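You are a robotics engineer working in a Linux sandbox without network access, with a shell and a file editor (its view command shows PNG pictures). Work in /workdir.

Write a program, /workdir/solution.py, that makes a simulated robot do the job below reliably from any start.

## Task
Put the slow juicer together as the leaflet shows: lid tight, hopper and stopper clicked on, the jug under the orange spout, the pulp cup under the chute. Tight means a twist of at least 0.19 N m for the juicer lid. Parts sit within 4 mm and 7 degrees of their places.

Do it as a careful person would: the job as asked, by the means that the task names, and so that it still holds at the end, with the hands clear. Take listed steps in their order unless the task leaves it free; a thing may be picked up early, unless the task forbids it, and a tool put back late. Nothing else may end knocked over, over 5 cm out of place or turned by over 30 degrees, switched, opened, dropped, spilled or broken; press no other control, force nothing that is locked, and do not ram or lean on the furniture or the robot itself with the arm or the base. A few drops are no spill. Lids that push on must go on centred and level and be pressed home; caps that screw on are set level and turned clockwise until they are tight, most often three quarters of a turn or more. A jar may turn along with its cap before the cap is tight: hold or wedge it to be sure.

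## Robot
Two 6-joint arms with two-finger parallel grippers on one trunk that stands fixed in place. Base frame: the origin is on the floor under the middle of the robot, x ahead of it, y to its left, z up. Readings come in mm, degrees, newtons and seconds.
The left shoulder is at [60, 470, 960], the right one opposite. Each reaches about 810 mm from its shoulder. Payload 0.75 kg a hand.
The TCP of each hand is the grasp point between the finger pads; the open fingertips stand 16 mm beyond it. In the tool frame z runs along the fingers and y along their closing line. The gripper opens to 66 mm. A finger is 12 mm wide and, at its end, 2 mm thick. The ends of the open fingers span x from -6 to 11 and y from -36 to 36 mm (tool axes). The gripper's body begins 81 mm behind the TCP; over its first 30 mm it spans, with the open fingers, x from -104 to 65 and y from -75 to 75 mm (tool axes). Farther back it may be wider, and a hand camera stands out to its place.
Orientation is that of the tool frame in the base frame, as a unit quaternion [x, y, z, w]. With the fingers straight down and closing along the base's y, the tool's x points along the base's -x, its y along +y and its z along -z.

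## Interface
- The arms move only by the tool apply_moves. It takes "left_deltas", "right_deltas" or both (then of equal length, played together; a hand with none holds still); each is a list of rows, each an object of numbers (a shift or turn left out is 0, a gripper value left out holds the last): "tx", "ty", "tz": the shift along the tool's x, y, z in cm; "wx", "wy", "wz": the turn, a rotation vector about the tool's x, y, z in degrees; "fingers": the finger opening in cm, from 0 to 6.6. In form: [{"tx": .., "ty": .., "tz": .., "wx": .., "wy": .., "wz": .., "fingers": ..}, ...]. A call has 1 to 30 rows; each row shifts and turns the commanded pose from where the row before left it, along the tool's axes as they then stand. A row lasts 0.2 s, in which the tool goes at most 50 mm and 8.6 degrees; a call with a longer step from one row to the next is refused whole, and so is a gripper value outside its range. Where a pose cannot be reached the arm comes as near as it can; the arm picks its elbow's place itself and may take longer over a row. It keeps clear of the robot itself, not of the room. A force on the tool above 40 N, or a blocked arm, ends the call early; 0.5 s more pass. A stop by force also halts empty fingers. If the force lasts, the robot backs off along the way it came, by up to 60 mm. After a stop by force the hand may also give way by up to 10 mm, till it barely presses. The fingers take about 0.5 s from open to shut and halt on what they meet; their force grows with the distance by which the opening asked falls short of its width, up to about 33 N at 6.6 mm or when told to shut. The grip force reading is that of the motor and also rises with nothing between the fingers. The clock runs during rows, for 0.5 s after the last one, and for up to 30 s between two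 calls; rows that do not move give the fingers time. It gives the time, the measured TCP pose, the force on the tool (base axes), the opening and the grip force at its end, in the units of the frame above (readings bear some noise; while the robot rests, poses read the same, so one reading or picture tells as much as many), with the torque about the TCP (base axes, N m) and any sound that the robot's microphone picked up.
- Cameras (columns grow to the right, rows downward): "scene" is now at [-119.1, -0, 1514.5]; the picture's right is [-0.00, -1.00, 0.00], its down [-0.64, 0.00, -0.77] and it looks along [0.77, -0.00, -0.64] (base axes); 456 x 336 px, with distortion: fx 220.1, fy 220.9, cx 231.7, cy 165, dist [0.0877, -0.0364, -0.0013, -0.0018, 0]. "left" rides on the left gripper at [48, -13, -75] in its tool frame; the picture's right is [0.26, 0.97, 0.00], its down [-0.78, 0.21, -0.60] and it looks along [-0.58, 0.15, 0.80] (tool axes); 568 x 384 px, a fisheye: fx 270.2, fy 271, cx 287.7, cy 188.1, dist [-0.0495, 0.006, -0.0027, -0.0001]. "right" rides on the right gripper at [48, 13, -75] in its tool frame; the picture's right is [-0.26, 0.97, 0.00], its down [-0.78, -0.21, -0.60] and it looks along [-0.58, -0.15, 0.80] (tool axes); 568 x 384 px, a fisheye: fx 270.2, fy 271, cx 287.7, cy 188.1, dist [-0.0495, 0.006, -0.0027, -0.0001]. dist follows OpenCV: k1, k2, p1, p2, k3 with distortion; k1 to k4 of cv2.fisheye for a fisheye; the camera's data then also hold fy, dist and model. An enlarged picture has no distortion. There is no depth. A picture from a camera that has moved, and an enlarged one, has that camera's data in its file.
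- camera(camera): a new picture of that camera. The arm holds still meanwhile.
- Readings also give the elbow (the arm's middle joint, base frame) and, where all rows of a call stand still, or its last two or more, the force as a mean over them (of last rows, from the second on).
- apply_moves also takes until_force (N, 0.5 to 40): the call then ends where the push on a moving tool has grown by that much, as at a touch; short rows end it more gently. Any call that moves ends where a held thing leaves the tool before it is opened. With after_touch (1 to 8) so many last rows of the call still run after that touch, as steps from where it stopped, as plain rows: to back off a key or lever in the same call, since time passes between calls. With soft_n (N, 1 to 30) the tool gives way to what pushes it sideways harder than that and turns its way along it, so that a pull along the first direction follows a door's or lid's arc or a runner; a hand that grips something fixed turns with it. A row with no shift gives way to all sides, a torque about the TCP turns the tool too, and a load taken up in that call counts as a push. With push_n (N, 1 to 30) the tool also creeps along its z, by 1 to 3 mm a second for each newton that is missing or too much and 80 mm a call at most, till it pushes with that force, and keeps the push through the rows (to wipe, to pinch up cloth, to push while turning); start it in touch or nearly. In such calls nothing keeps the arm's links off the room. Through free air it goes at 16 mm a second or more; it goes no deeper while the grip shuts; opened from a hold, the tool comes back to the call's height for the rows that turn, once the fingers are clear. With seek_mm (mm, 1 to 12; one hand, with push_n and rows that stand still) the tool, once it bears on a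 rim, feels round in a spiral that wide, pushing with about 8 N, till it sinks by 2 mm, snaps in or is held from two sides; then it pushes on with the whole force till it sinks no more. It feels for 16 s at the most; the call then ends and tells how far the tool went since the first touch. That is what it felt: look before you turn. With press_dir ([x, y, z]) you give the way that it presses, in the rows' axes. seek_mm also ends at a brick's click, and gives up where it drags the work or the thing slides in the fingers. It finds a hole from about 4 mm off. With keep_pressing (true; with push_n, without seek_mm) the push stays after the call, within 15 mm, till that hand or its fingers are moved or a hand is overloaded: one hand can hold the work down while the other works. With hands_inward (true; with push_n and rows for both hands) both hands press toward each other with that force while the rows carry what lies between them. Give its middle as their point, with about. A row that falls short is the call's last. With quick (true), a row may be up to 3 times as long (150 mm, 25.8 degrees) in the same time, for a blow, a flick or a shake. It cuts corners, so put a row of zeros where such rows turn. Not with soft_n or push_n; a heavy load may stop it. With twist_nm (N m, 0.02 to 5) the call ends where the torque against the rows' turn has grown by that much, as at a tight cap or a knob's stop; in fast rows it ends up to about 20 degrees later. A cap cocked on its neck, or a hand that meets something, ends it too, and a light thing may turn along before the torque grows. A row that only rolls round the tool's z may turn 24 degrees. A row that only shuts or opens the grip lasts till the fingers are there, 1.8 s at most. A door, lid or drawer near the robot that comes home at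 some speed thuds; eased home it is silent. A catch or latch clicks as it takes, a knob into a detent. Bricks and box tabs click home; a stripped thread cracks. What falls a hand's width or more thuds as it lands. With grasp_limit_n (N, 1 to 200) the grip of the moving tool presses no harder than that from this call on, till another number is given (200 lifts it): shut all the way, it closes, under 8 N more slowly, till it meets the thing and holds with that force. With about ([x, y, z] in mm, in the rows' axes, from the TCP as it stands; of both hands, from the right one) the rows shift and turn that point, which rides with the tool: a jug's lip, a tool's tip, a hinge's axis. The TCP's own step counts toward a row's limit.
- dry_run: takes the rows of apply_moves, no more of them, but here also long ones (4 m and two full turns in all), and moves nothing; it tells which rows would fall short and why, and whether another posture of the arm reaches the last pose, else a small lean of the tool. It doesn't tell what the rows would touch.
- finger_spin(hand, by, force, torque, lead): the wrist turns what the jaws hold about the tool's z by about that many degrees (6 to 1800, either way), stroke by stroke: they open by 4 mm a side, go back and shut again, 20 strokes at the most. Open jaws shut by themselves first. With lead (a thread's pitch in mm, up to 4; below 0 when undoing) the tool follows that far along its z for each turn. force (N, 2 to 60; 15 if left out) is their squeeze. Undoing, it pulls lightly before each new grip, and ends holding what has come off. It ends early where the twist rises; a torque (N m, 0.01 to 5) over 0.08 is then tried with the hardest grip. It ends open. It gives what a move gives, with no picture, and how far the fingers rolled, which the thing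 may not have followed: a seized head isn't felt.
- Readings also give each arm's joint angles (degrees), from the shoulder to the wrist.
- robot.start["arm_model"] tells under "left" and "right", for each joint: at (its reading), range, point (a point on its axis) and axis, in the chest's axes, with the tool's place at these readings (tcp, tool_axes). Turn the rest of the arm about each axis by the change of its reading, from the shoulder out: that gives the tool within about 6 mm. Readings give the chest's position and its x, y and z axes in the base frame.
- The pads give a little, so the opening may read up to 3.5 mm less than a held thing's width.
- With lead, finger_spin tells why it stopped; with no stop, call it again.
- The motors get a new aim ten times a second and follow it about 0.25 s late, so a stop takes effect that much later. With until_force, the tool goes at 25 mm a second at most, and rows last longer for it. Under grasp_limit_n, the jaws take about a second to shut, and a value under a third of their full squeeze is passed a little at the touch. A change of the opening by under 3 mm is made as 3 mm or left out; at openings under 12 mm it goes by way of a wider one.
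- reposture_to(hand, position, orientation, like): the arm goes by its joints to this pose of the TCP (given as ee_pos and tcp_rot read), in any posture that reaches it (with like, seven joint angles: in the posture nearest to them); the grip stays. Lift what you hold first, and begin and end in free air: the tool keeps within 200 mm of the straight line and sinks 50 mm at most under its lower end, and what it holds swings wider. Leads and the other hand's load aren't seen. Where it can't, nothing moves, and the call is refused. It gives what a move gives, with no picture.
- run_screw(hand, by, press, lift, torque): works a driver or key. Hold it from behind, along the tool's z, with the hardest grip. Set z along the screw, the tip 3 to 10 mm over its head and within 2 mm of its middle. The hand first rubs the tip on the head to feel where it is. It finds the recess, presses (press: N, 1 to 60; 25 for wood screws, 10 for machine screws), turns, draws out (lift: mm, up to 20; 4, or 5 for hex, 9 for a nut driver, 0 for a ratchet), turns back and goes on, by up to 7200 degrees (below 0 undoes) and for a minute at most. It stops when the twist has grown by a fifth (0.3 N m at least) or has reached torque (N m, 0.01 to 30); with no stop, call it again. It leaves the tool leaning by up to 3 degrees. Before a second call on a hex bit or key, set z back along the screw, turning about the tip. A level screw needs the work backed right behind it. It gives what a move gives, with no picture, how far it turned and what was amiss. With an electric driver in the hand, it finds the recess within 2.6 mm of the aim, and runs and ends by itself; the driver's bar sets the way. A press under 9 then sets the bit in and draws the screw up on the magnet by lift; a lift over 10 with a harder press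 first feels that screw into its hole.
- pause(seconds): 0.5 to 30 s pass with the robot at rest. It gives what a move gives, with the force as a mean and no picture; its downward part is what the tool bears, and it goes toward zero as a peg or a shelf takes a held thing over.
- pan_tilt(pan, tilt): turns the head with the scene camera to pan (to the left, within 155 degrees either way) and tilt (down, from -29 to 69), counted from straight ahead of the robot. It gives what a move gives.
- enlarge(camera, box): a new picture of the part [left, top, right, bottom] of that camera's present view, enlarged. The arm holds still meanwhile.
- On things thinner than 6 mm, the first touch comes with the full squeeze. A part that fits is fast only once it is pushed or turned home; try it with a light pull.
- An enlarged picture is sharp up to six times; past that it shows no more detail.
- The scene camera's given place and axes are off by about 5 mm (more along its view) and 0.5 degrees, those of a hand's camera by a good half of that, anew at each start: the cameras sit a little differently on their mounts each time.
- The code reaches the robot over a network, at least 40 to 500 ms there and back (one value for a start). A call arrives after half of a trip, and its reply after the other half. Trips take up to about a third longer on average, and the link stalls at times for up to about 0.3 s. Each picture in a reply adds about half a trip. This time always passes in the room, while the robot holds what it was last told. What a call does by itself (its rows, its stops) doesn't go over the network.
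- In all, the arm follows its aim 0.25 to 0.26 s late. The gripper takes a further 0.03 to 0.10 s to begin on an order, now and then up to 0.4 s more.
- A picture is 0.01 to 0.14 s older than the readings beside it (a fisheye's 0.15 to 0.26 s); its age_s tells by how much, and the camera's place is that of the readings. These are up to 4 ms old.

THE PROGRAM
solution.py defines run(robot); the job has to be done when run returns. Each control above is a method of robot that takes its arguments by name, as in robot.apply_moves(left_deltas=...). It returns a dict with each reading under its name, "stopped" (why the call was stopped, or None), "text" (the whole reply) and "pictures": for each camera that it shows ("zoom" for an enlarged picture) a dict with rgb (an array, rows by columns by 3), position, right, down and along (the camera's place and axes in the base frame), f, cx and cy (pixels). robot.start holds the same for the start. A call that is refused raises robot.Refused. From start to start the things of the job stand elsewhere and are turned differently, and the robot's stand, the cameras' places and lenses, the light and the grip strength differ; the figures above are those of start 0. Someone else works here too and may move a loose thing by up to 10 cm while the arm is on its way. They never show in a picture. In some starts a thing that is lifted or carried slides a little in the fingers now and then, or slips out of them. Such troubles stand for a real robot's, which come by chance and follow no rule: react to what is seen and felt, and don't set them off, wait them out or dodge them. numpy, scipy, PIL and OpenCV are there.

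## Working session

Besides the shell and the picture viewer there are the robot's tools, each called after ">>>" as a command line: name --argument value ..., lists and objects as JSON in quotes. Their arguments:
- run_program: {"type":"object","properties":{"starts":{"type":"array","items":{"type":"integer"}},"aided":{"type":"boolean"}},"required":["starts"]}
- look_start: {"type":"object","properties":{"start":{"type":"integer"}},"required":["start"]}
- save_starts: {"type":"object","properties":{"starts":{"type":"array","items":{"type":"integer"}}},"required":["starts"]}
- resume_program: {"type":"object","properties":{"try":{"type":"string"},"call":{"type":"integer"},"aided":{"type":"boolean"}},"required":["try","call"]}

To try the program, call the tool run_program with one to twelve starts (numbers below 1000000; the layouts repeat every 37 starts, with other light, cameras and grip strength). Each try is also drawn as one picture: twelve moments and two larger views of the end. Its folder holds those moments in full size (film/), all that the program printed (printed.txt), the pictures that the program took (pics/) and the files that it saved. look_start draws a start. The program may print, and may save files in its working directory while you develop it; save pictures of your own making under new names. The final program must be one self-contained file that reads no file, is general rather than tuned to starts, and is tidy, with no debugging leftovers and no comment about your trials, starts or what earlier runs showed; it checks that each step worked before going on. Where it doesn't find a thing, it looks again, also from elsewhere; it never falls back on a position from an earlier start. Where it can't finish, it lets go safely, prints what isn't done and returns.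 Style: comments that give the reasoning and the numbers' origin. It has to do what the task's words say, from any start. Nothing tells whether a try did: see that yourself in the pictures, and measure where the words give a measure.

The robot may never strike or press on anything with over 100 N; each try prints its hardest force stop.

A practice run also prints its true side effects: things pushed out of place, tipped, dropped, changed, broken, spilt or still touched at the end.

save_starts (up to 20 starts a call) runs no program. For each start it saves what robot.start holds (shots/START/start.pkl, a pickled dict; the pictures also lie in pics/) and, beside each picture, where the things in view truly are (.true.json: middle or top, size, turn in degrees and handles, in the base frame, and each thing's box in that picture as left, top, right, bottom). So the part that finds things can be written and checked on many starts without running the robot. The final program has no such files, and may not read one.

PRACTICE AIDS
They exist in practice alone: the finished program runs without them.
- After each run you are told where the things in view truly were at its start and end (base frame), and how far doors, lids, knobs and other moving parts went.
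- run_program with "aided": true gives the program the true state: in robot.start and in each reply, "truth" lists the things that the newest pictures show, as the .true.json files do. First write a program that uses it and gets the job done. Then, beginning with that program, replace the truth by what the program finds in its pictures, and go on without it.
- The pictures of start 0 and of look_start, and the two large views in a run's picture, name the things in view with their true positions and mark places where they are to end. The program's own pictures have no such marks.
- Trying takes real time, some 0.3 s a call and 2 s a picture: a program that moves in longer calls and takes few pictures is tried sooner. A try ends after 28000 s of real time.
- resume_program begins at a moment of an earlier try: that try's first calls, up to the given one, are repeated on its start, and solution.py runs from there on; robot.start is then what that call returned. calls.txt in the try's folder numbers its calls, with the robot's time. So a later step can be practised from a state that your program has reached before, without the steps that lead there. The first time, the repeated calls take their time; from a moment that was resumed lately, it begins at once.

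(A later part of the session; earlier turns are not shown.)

View /workdir/tmp/a.png

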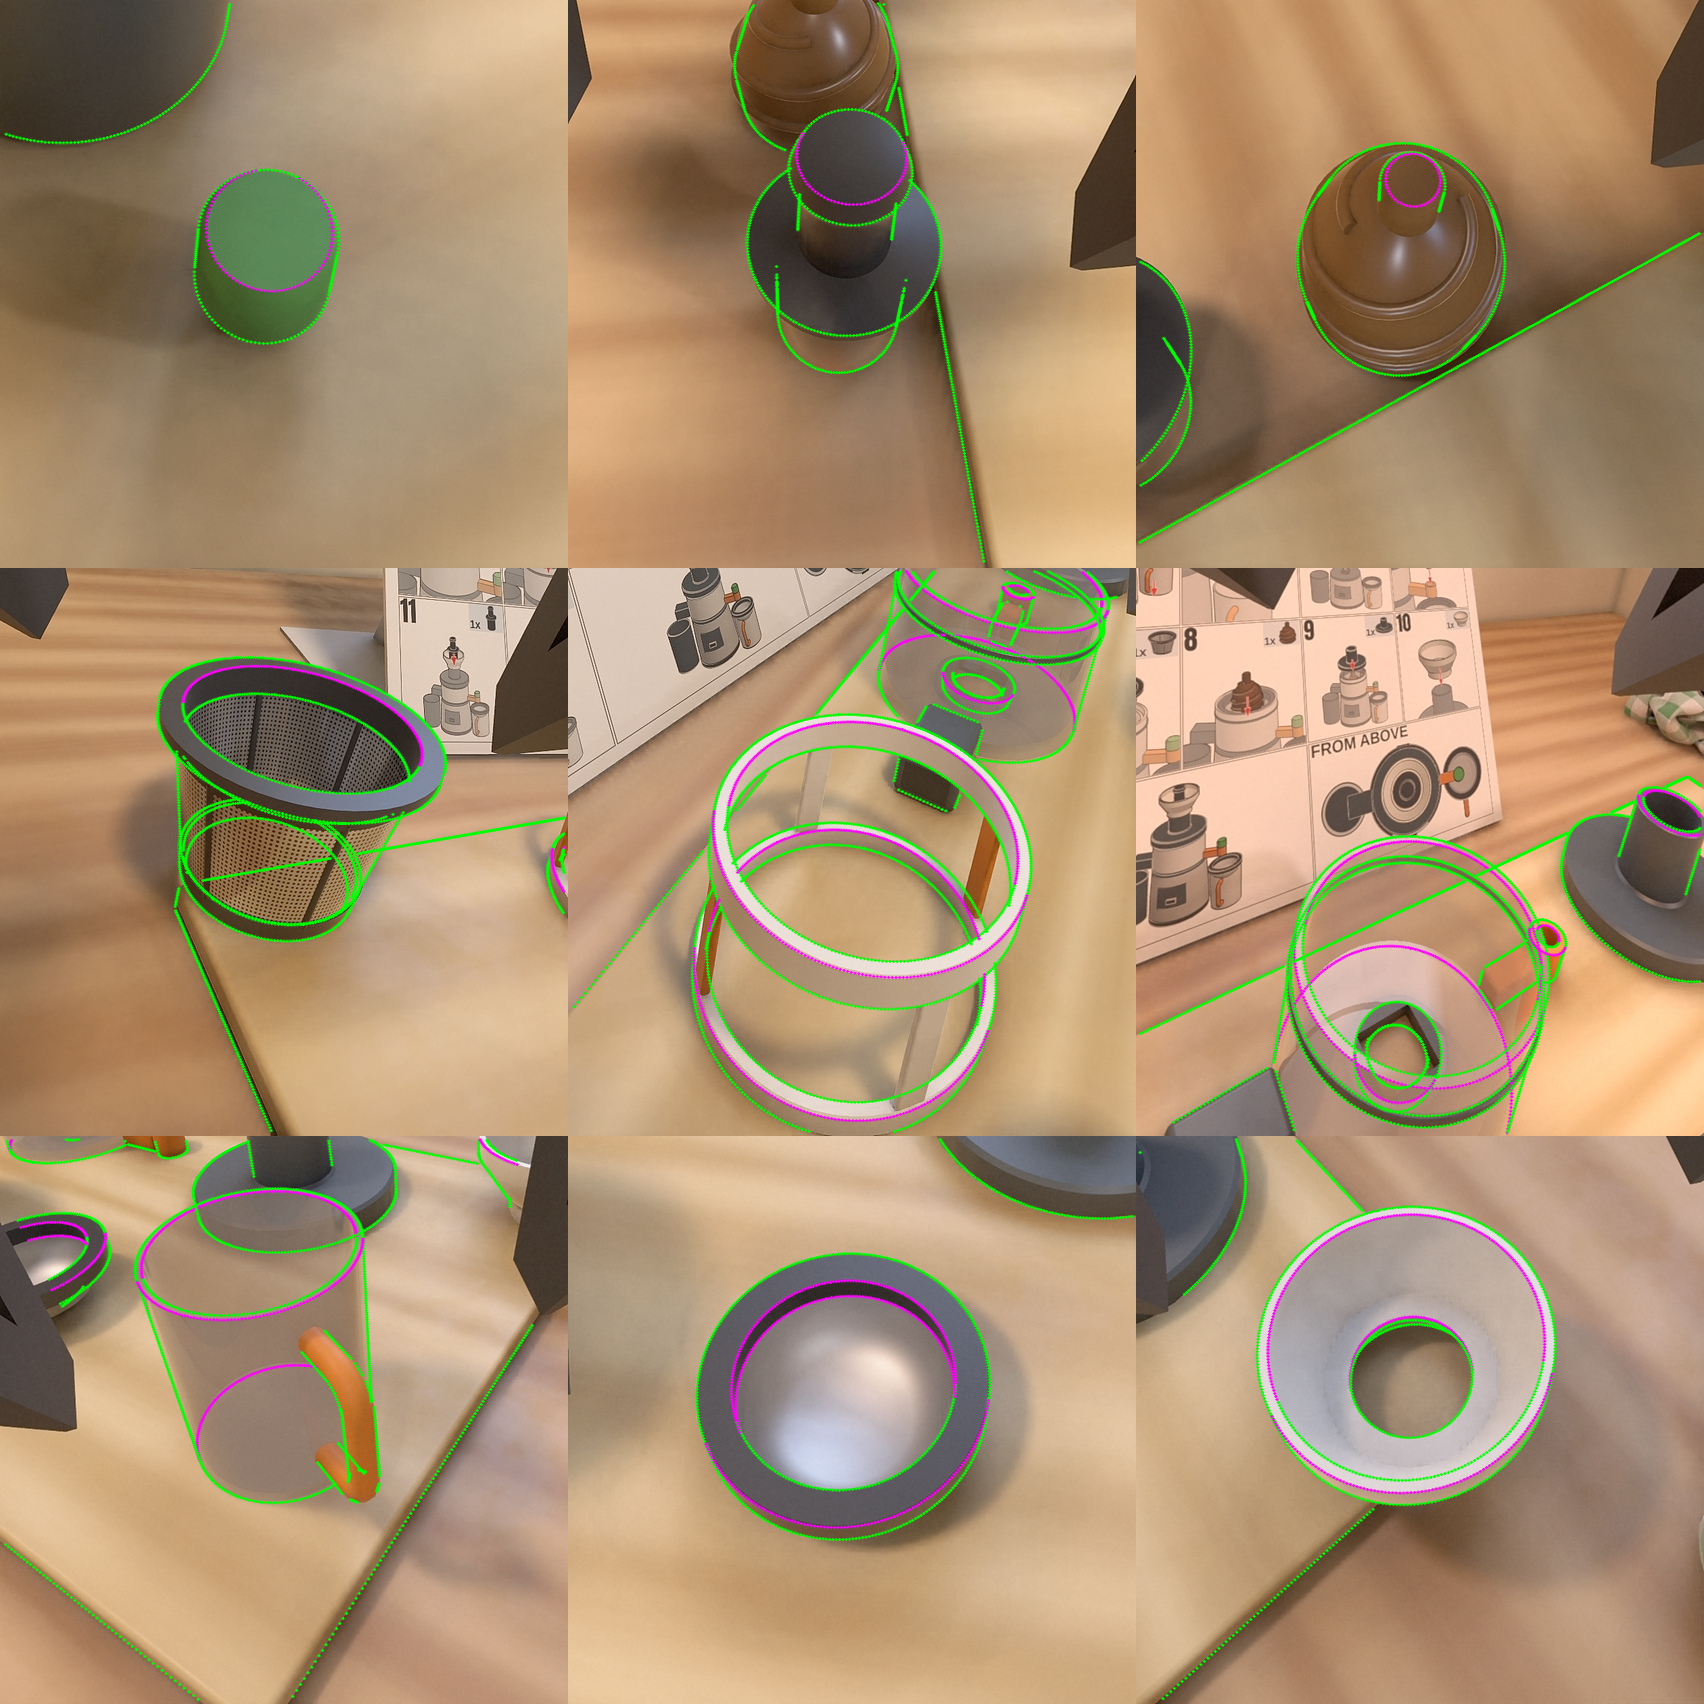

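```bash
cd /workdir && ls && cat src/a_geo.py
```

```text
__pycache__
ba.py
ba2.py
dev.py
fitfinger.py
lst.py
models0.py
mont.py
ovl.py
pics
runs
shots
show.py
solution.py
src
start0
tmp
import itertools

import cv2
import numpy as np
from scipy.spatial import ConvexHull
from scipy.spatial.transform import Rotation

# ----------------------------------------------------------------------------
# Poses: 4 x 4 matrices, mm and degrees
# ----------------------------------------------------------------------------

UP = np.array([0.0, 0.0, 1.0])


def pose(R=np.eye(3), p=(0, 0, 0)):
    M = np.eye(4)
    M[:3, :3], M[:3, 3] = R, p
    return M


def inv(M):
    return pose(M[:3, :3].T, -M[:3, :3].T @ M[:3, 3])


def rot(v):
    """Rotation matrix of a rotation vector."""
    v = np.radians(v)
    return cv2.Rodrigues(v)[0]


def rotvec(R):
    return Rotation.from_matrix(R).as_rotvec(degrees=True)


def spin(angle):
    return pose(rot([0, 0, angle]))


def apply(M, P):
    return np.asarray(P, float) @ M[:3, :3].T + M[:3, 3]


def shifted(M, d):
    return pose(M[:3, :3], M[:3, 3] + d)


def nudged(M, twist):
    """M shifted by twist[:3] and turned about its own origin by twist[3:] (base axes)."""
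    return pose(rot(twist[3:]) @ M[:3, :3], M[:3, 3] + twist[:3])


def gap(A, B):
    """The twist that takes A to B."""
    return np.r_[B[:3, 3] - A[:3, 3], rotvec(B[:3, :3] @ A[:3, :3].T)]


def norm(v):
    return np.sqrt(np.sum(np.square(v), axis=-1))


def unit(v):
    return v / np.maximum(norm(v), 1e-9)[..., None]


def lean(M):
    """Angle between a part's axis and the vertical."""
    return np.degrees(np.arccos(np.clip(M[2, 2], -1, 1)))


def yaw(M):
    return np.degrees(np.arctan2(M[1, 0] - M[0, 1], M[0, 0] + M[1, 1]))


def wrap(angle, period=360):
    return (angle + period / 2) % period - period / 2


# ----------------------------------------------------------------------------
# Solids. Each tells the distance of points from it (for clearance and for what
# hides what) and the edges that an eye sees of it: points, the direction
# across the edge, and whether the edge is an outline or a crease.
# ----------------------------------------------------------------------------

def spaced(a, b, step):
    n = max(1, int(round(np.linalg.norm(b - a) / step)))
    return a + (b - a) * ((np.arange(n) + 0.5) / n)[:, None]


class Lathe:
    """A turned solid. The (r, z) profile runs counter-clockwise; a third value marks a crease that shows."""

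    CELL, PAD = 0.5, 12

    def __init__(self, profile, at=(0, 0, 0), clear=False):
        self.rz = np.array([p[:2] for p in profile], float)
        self.creased = np.array([len(p) > 2 for p in profile])
        self.at, self.clear = np.array(at, float), clear
        d = np.roll(self.rz, -1, 0) - self.rz
        self.normal = unit(d[:, ::-1] * [1, -1])
        before = np.roll(d, 1, 0)
        self.convex = before[:, 0] * d[:, 1] - before[:, 1] * d[:, 0] > 0
        self.low, self.high = np.array([0, self.rz[:, 1].min() - self.PAD]), self.rz.max(0) + self.PAD
        grid = np.stack(np.meshgrid(*[np.arange(a, b + 1, self.CELL) for a, b in zip(self.low, self.high)],
                                    indexing="ij"), -1)
        far, inside = np.full(grid.shape[:2], 1e9), np.zeros(grid.shape[:2], bool)
        for a, e in zip(self.rz, d):
            q = grid - a
            if a[0] > 0 or e[0] != 0:
                far = np.minimum(far, norm(q - np.clip(q @ e / (e @ e), 0, 1)[..., None] * e))
            if e[1] != 0:
                t = (q[..., 1] + 1e-6) / e[1]
                inside ^= (t >= 0) & (t < 1) & (q[..., 0] < t * e[0])
        self.table = np.where(inside, -far, far)
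        r = self.rz[:, 0].max()
        self.box = self.at + np.array([[-r, -r, self.rz[:, 1].min()], [r, r, self.rz[:, 1].max()]])

    def dist(self, P):
        P = P - self.at
        r, z = np.hypot(P[..., 0], P[..., 1]), P[..., 2]
        rc, zc = np.minimum(r, self.high[0]), np.clip(z, self.low[1], self.high[1])
        i, j = (rc / self.CELL + 0.5).astype(int), ((zc - self.low[1]) / self.CELL + 0.5).astype(int)
        return self.table[i, j] + np.hypot(r - rc, z - zc)

    def skin(self, step):
        rings = [ring(r, z, step)[0] for a, b in zip(self.rz, np.roll(self.rz, -1, 0))
                 for r, z in np.vstack([a, spaced(a, b, step)[1:]]) if r > 0]
        return np.vstack(rings) + self.at

    def edges(self, eye, step):
        eye, out = eye - self.at, []
        for i, (r, z) in enumerate(self.rz):
            na, nb = self.normal[i - 1], self.normal[i]
            if r > 0 and (self.convex[i] or self.creased[i]):
                X, radial = ring(r, z, step)
                view = eye - X
                flat = np.sum(view * radial, 1)
                fa, fb = na[0] * flat + na[1] * view[:, 2] > 0, nb[0] * flat + nb[1] * view[:, 2] > 0
                outline = (fa != fb) & self.convex[i]
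                keep = outline | (self.creased[i] & (fa & fb | self.clear))
                N = unit(np.cross(np.cross(UP, radial), view))
                N *= np.sign(np.sum(N * ((na + nb)[0] * radial + (na + nb)[1] * UP), 1))[:, None]
                out.append((X[keep], N[keep], outline[keep]))
            if nb[0] > 0.05:
                cos = (nb[0] * r - nb[1] * (eye[2] - z)) / (nb[0] * np.hypot(*eye[:2]) + 1e-9)
                if abs(cos) < 1:
                    rz = spaced(self.rz[i], self.rz[(i + 1) % len(self.rz)], step)
                    for a in np.arctan2(eye[1], eye[0]) + np.arccos(cos) * np.array([-1, 1]):
                        axes = np.array([[np.cos(a), np.sin(a), 0], UP])
                        out.append((rz @ axes, np.tile(nb @ axes, (len(rz), 1)), np.ones(len(rz), bool)))
        X, N, outline = map(np.concatenate, zip(*out))
        return X + self.at, N, outline


def ring(r, z, step):
    a = np.linspace(0, 2 * np.pi, max(8, int(2 * np.pi * r / step)), endpoint=False)
    radial = np.c_[np.cos(a), np.sin(a), 0 * a]
    return radial * r + z * UP, radial


class Hull:
    """A convex solid round some corners, grown by a rounding radius."""

    clear = False

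    def __init__(self, corners, radius=0.0, creases=False):
        self.corners, self.radius, self.creases = np.array(corners, float), radius, creases
        hull = ConvexHull(self.corners)
        self.planes = np.unique(hull.equations.round(6), axis=0)
        self.lines = [(self.corners[np.intersect1d(hull.simplices[f], hull.simplices[g])],
                       hull.equations[f, :3], hull.equations[g, :3])
                      for f in range(len(hull.simplices)) for g in hull.neighbors[f]
                      if f < g and hull.equations[f, :3] @ hull.equations[g, :3] < 0.9999]
        self.box = np.array([self.corners.min(0) - radius, self.corners.max(0) + radius])

    def dist(self, P):
        return (P @ self.planes[:, :3].T + self.planes[:, 3]).max(-1) - self.radius

    def skin(self, step):
        return np.vstack([np.vstack([ends, spaced(*ends, step)]) + self.radius * unit(na + nb)
                          for ends, na, nb in self.lines])

    def edges(self, eye, step):
        out = []
        for (a, b), na, nb in self.lines:
            facing = int(na @ (eye - a) > 0) + int(nb @ (eye - a) > 0)
            if facing == 1 or (facing == 2 and self.creases):
                X = spaced(a, b, step)
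                N = unit(np.cross(b - a, eye - a))
                N = N * np.sign(N @ (na + nb))
                out.append((X + self.radius * (N if facing == 1 else unit(na + nb)), np.tile(N, (len(X), 1)),
                            np.full(len(X), facing == 1)))
        return tuple(map(np.concatenate, zip(*out))) if out else (np.zeros((0, 3)), np.zeros((0, 3)), np.zeros(0, bool))


def block(xs, ys, zs, radius=0.0, creases=False):
    return Hull(list(itertools.product(*[(a + radius, b - radius) for a, b in (xs, ys, zs)])), radius, creases)


class Wire:
    """A round rod along a path."""

    clear = False

    def __init__(self, path, radius):
        self.path, self.radius = np.array(path, float), radius
        self.box = np.array([self.path.min(0) - radius, self.path.max(0) + radius])

    def dist(self, P):
        d = 1e9
        for a, b in zip(self.path, self.path[1:]):
            q, e = P - a, b - a
            d = np.minimum(d, norm(q - np.clip(q @ e / (e @ e), 0, 1)[..., None] * e))
        return d - self.radius

    def skin(self, step):
        middle = np.vstack([spaced(a, b, step) for a, b in zip(self.path, self.path[1:])])
        return np.vstack([middle + self.radius * d for d in np.vstack([np.eye(3), -np.eye(3)])])

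    def edges(self, eye, step):
        out = []
        for a, b in zip(self.path, self.path[1:]):
            X = spaced(a, b, step)
            N = np.tile(unit(np.cross(b - a, eye - a)), (len(X), 1))
            out += [(X + s * self.radius * N, s * N, np.ones(len(X), bool)) for s in (-1, 1)]
        return tuple(map(np.concatenate, zip(*out)))


class Shape:
    """A rigid thing made of solids."""

    def __init__(self, *solids):
        self.solids = solids
        boxes = np.vstack([s.box for s in solids])
        self.box = np.array([boxes.min(0), boxes.max(0)])
        self.middle, self.reach = self.box.mean(0), norm(self.box[1] - self.box[0]) / 2

    def dist(self, P):
        return np.min([s.dist(P) for s in self.solids], 0)

    def skin(self, step):
        return np.vstack([s.skin(step) for s in self.solids])

    def edges(self, eye, step):
        found = [s.edges(eye, step) for s in self.solids]
        which = np.concatenate([np.full(len(f[0]), k) for k, f in enumerate(found)])
        return (*map(np.concatenate, zip(*found)), which)

    def hides(self, P, eye, grow=-0.4, which=None):
        """Which points lie behind this shape (grown by so many mm), seen from the eye.

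        For the shape's own edges, `which` names the solid of each: a convex one cannot hide its own.
        """
        hidden = np.zeros(len(P), bool)
        ray = eye - P
        length = norm(ray)
        ray = ray / length[:, None] + 1e-12
        for index, solid in enumerate(self.solids):
            if solid.clear:
                continue
            t = (solid.box[:, None] + max(grow, 0) * np.array([-1, 1])[:, None, None] - P) / ray
            t0, t1 = np.maximum(t.min(0).max(1), 0), np.minimum(t.max(0).min(1), length)
            k = np.nonzero((t0 < t1) & ~hidden & ((which != index) | isinstance(solid, Lathe)))[0]
            if len(k) == 0:
                continue
            if isinstance(solid, Hull):
                rate = ray[k] @ solid.planes[:, :3].T
                cut = (solid.radius + grow - solid.planes[:, 3] - P[k] @ solid.planes[:, :3].T) / rate
                hidden[k] = (np.maximum(np.where(rate < 0, cut, 0).max(1), t0[k])
                             < np.minimum(np.where(rate > 0, cut, 1e9).min(1), t1[k]))
                continue
            t = t0[k]
            while len(k):  # step along the rays by the free distance, 1.5 mm at least
                d = solid.dist(P[k] + t[:, None] * ray[k]) - grow
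                hidden[k[d < 0]] = True
                t = t + np.maximum(d, 1.5)
                go_on = (d >= 0) & (t < t1[k])
                k, t = k[go_on], t[go_on]
        return hidden


# ----------------------------------------------------------------------------
# Pictures
# ----------------------------------------------------------------------------

class View:
    """A picture with its lens and its camera's pose."""

    def __init__(self, picture):
        self.lens = picture
        axes = np.array([picture["right"], picture["down"], picture["along"]]).T
        self.pose = pose(Rotation.from_matrix(axes).as_matrix(), picture["position"])
        rgb = cv2.GaussianBlur(np.asarray(picture["rgb"], np.float32), (0, 0), 0.8)
        self.size = np.array(rgb.shape[1::-1])
        # Logarithms make an edge equally strong in any light; the offset keeps the grain of dark pixels small.
        r, g, b = np.log(rgb + 25).transpose(2, 0, 1)
        self.tones = np.dstack([(r + g + b) / 3, 1.5 * (b - r), 2.5 * (g - (r + b) / 2)])

    def project(self, P):
        x, y, z = apply(inv(self.pose), P).T
        lens = self.lens
        if lens.get("model") == "fisheye":
            r = np.hypot(x, y)
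            angle = np.arctan2(r, z)
            scale = angle * np.polyval([*lens["dist"][::-1], 1], angle ** 2) / np.maximum(r, 1e-9)
            x, y = x * scale, y * scale
        else:
            z = np.maximum(z, 1e-3)
            x, y = x / z, y / z
            if "dist" in lens:
                k1, k2, p1, p2, k3 = lens["dist"]
                r2 = np.minimum(x * x + y * y, 2.5)
                scale = np.polyval([k3, k2, k1, 1], r2)
                x, y = (x * scale + 2 * p1 * x * y + p2 * (r2 + 2 * x * x),
                        y * scale + 2 * p2 * x * y + p1 * (r2 + 2 * y * y))
        return np.stack([lens["f"] * x + lens["cx"], lens.get("fy", lens["f"]) * y + lens["cy"]], -1)

    def shows(self, uv, margin=3):
        inside = np.all((uv > margin) & (uv < self.size - 1 - margin), -1)
        if self.lens.get("model") == "fisheye":  # the lens's round image ends about 280 px from its middle
            inside &= norm(uv - [self.lens["cx"], self.lens["cy"]]) < 272 - margin
        return inside

    def sample(self, uv, image=None):
        flat = uv.reshape(-1, uv.shape[-2], 2).astype(np.float32)
        out = cv2.remap(self.tones if image is None else image, flat, None, cv2.INTER_LINEAR,
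                        borderMode=cv2.BORDER_REPLICATE)
        return out.reshape(*uv.shape[:-1], -1)

    def across(self, X, N):
        """Pixels of edge points, the unit direction across the edge, and pixels per mm along it."""
        uv = self.project(X)
        g = (self.project(X + 0.2 * N) - uv) / 0.2
        return uv, unit(g), norm(g)

    def strength(self, uv, d, reach):
        """How strong an edge lies at each half pixel within reach across the given ones."""
        s = np.arange(-reach - 1, reach + 1.25, 0.5)
        line = uv[:, None] + s[:, None] * d[:, None]
        side = 1.5 * (d[:, ::-1] * [1, -1])[:, None]
        a, b, c = self.sample(line - side), self.sample(line), self.sample(line + side)
        mean = (a + b + c) / 3
        slope = (mean[:, 2:] - mean[:, :-2])
        # What changes along the edge is texture or an edge that crosses this one.
        return s[1:-1], np.maximum(norm(slope) - 0.6 * norm(c - a)[:, 1:-1] / 3, 0), slope

    def match(self, X, N, reach):
        """For each edge point of a model: how many mm along N the picture has that edge, and how surely."""
        uv, d, scale = self.across(X, N)
        s, power, _ = self.strength(uv, d, reach)
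        peak = (power[:, 1:-1] >= power[:, :-2]) & (power[:, 1:-1] > power[:, 2:])
        merit = np.where(peak, power[:, 1:-1] / (power[:, 1:-1] + 0.08), 0) * np.exp(-(s[1:-1] / reach) ** 2)
        row, k = np.arange(len(X)), merit.argmax(1) + 1
        a, b, c = power[row, k - 1], power[row, k], power[row, k + 1]
        px = s[k] + 0.25 * (a - c) / np.minimum(a - 2 * b + c, -1e-6)
        sure = np.where(merit.max(1) > 0, b ** 2 / (b ** 2 + 0.035 ** 2), 0)
        return np.clip(px, -reach, reach) / scale, scale, sure

    def edge_maps(self, slack):
        """Per direction (8 over half a turn): how near each pixel is to an edge, less the clutter around it."""
        gx, gy = (cv2.Sobel(self.tones, cv2.CV_32F, *o, scale=1 / 8) for o in ((1, 0), (0, 1)))
        xx, xy, yy = (gx * gx).sum(2), (gx * gy).sum(2), (gy * gy).sum(2)
        maps = []
        for a in np.arange(8) * np.pi / 8:
            c, s = np.float32(np.cos(a)), np.float32(np.sin(a))
            on = np.maximum(c * c * xx + 2 * c * s * xy + s * s * yy, 0)
            power = np.maximum(np.sqrt(on) - 2 * np.sqrt(np.maximum(xx + yy - on, 0)), 0) ** 2
            power = cv2.dilate(power / (power + 0.04 ** 2), np.ones((2 * (slack // 2) + 1,) * 2))
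            maps.append(cv2.GaussianBlur(power, (0, 0), 0.6 * slack) - 0.7 * cv2.blur(power, (8 * slack + 9,) * 2))
        return np.array(maps)

    def agreement(self, maps, uv, d):
        """Mean of the edge maps at pixels uv (..., n, 2), whose edges face the directions d (n, 2)."""
        bins = np.round(np.arctan2(d[..., 1], d[..., 0]) * 8 / np.pi).astype(int) % 8
        u, v = (np.clip(uv[..., k] + 0.5, 0, self.size[k] - 1).astype(int) for k in (0, 1))
        return maps[bins, v, u].mean(-1)
```

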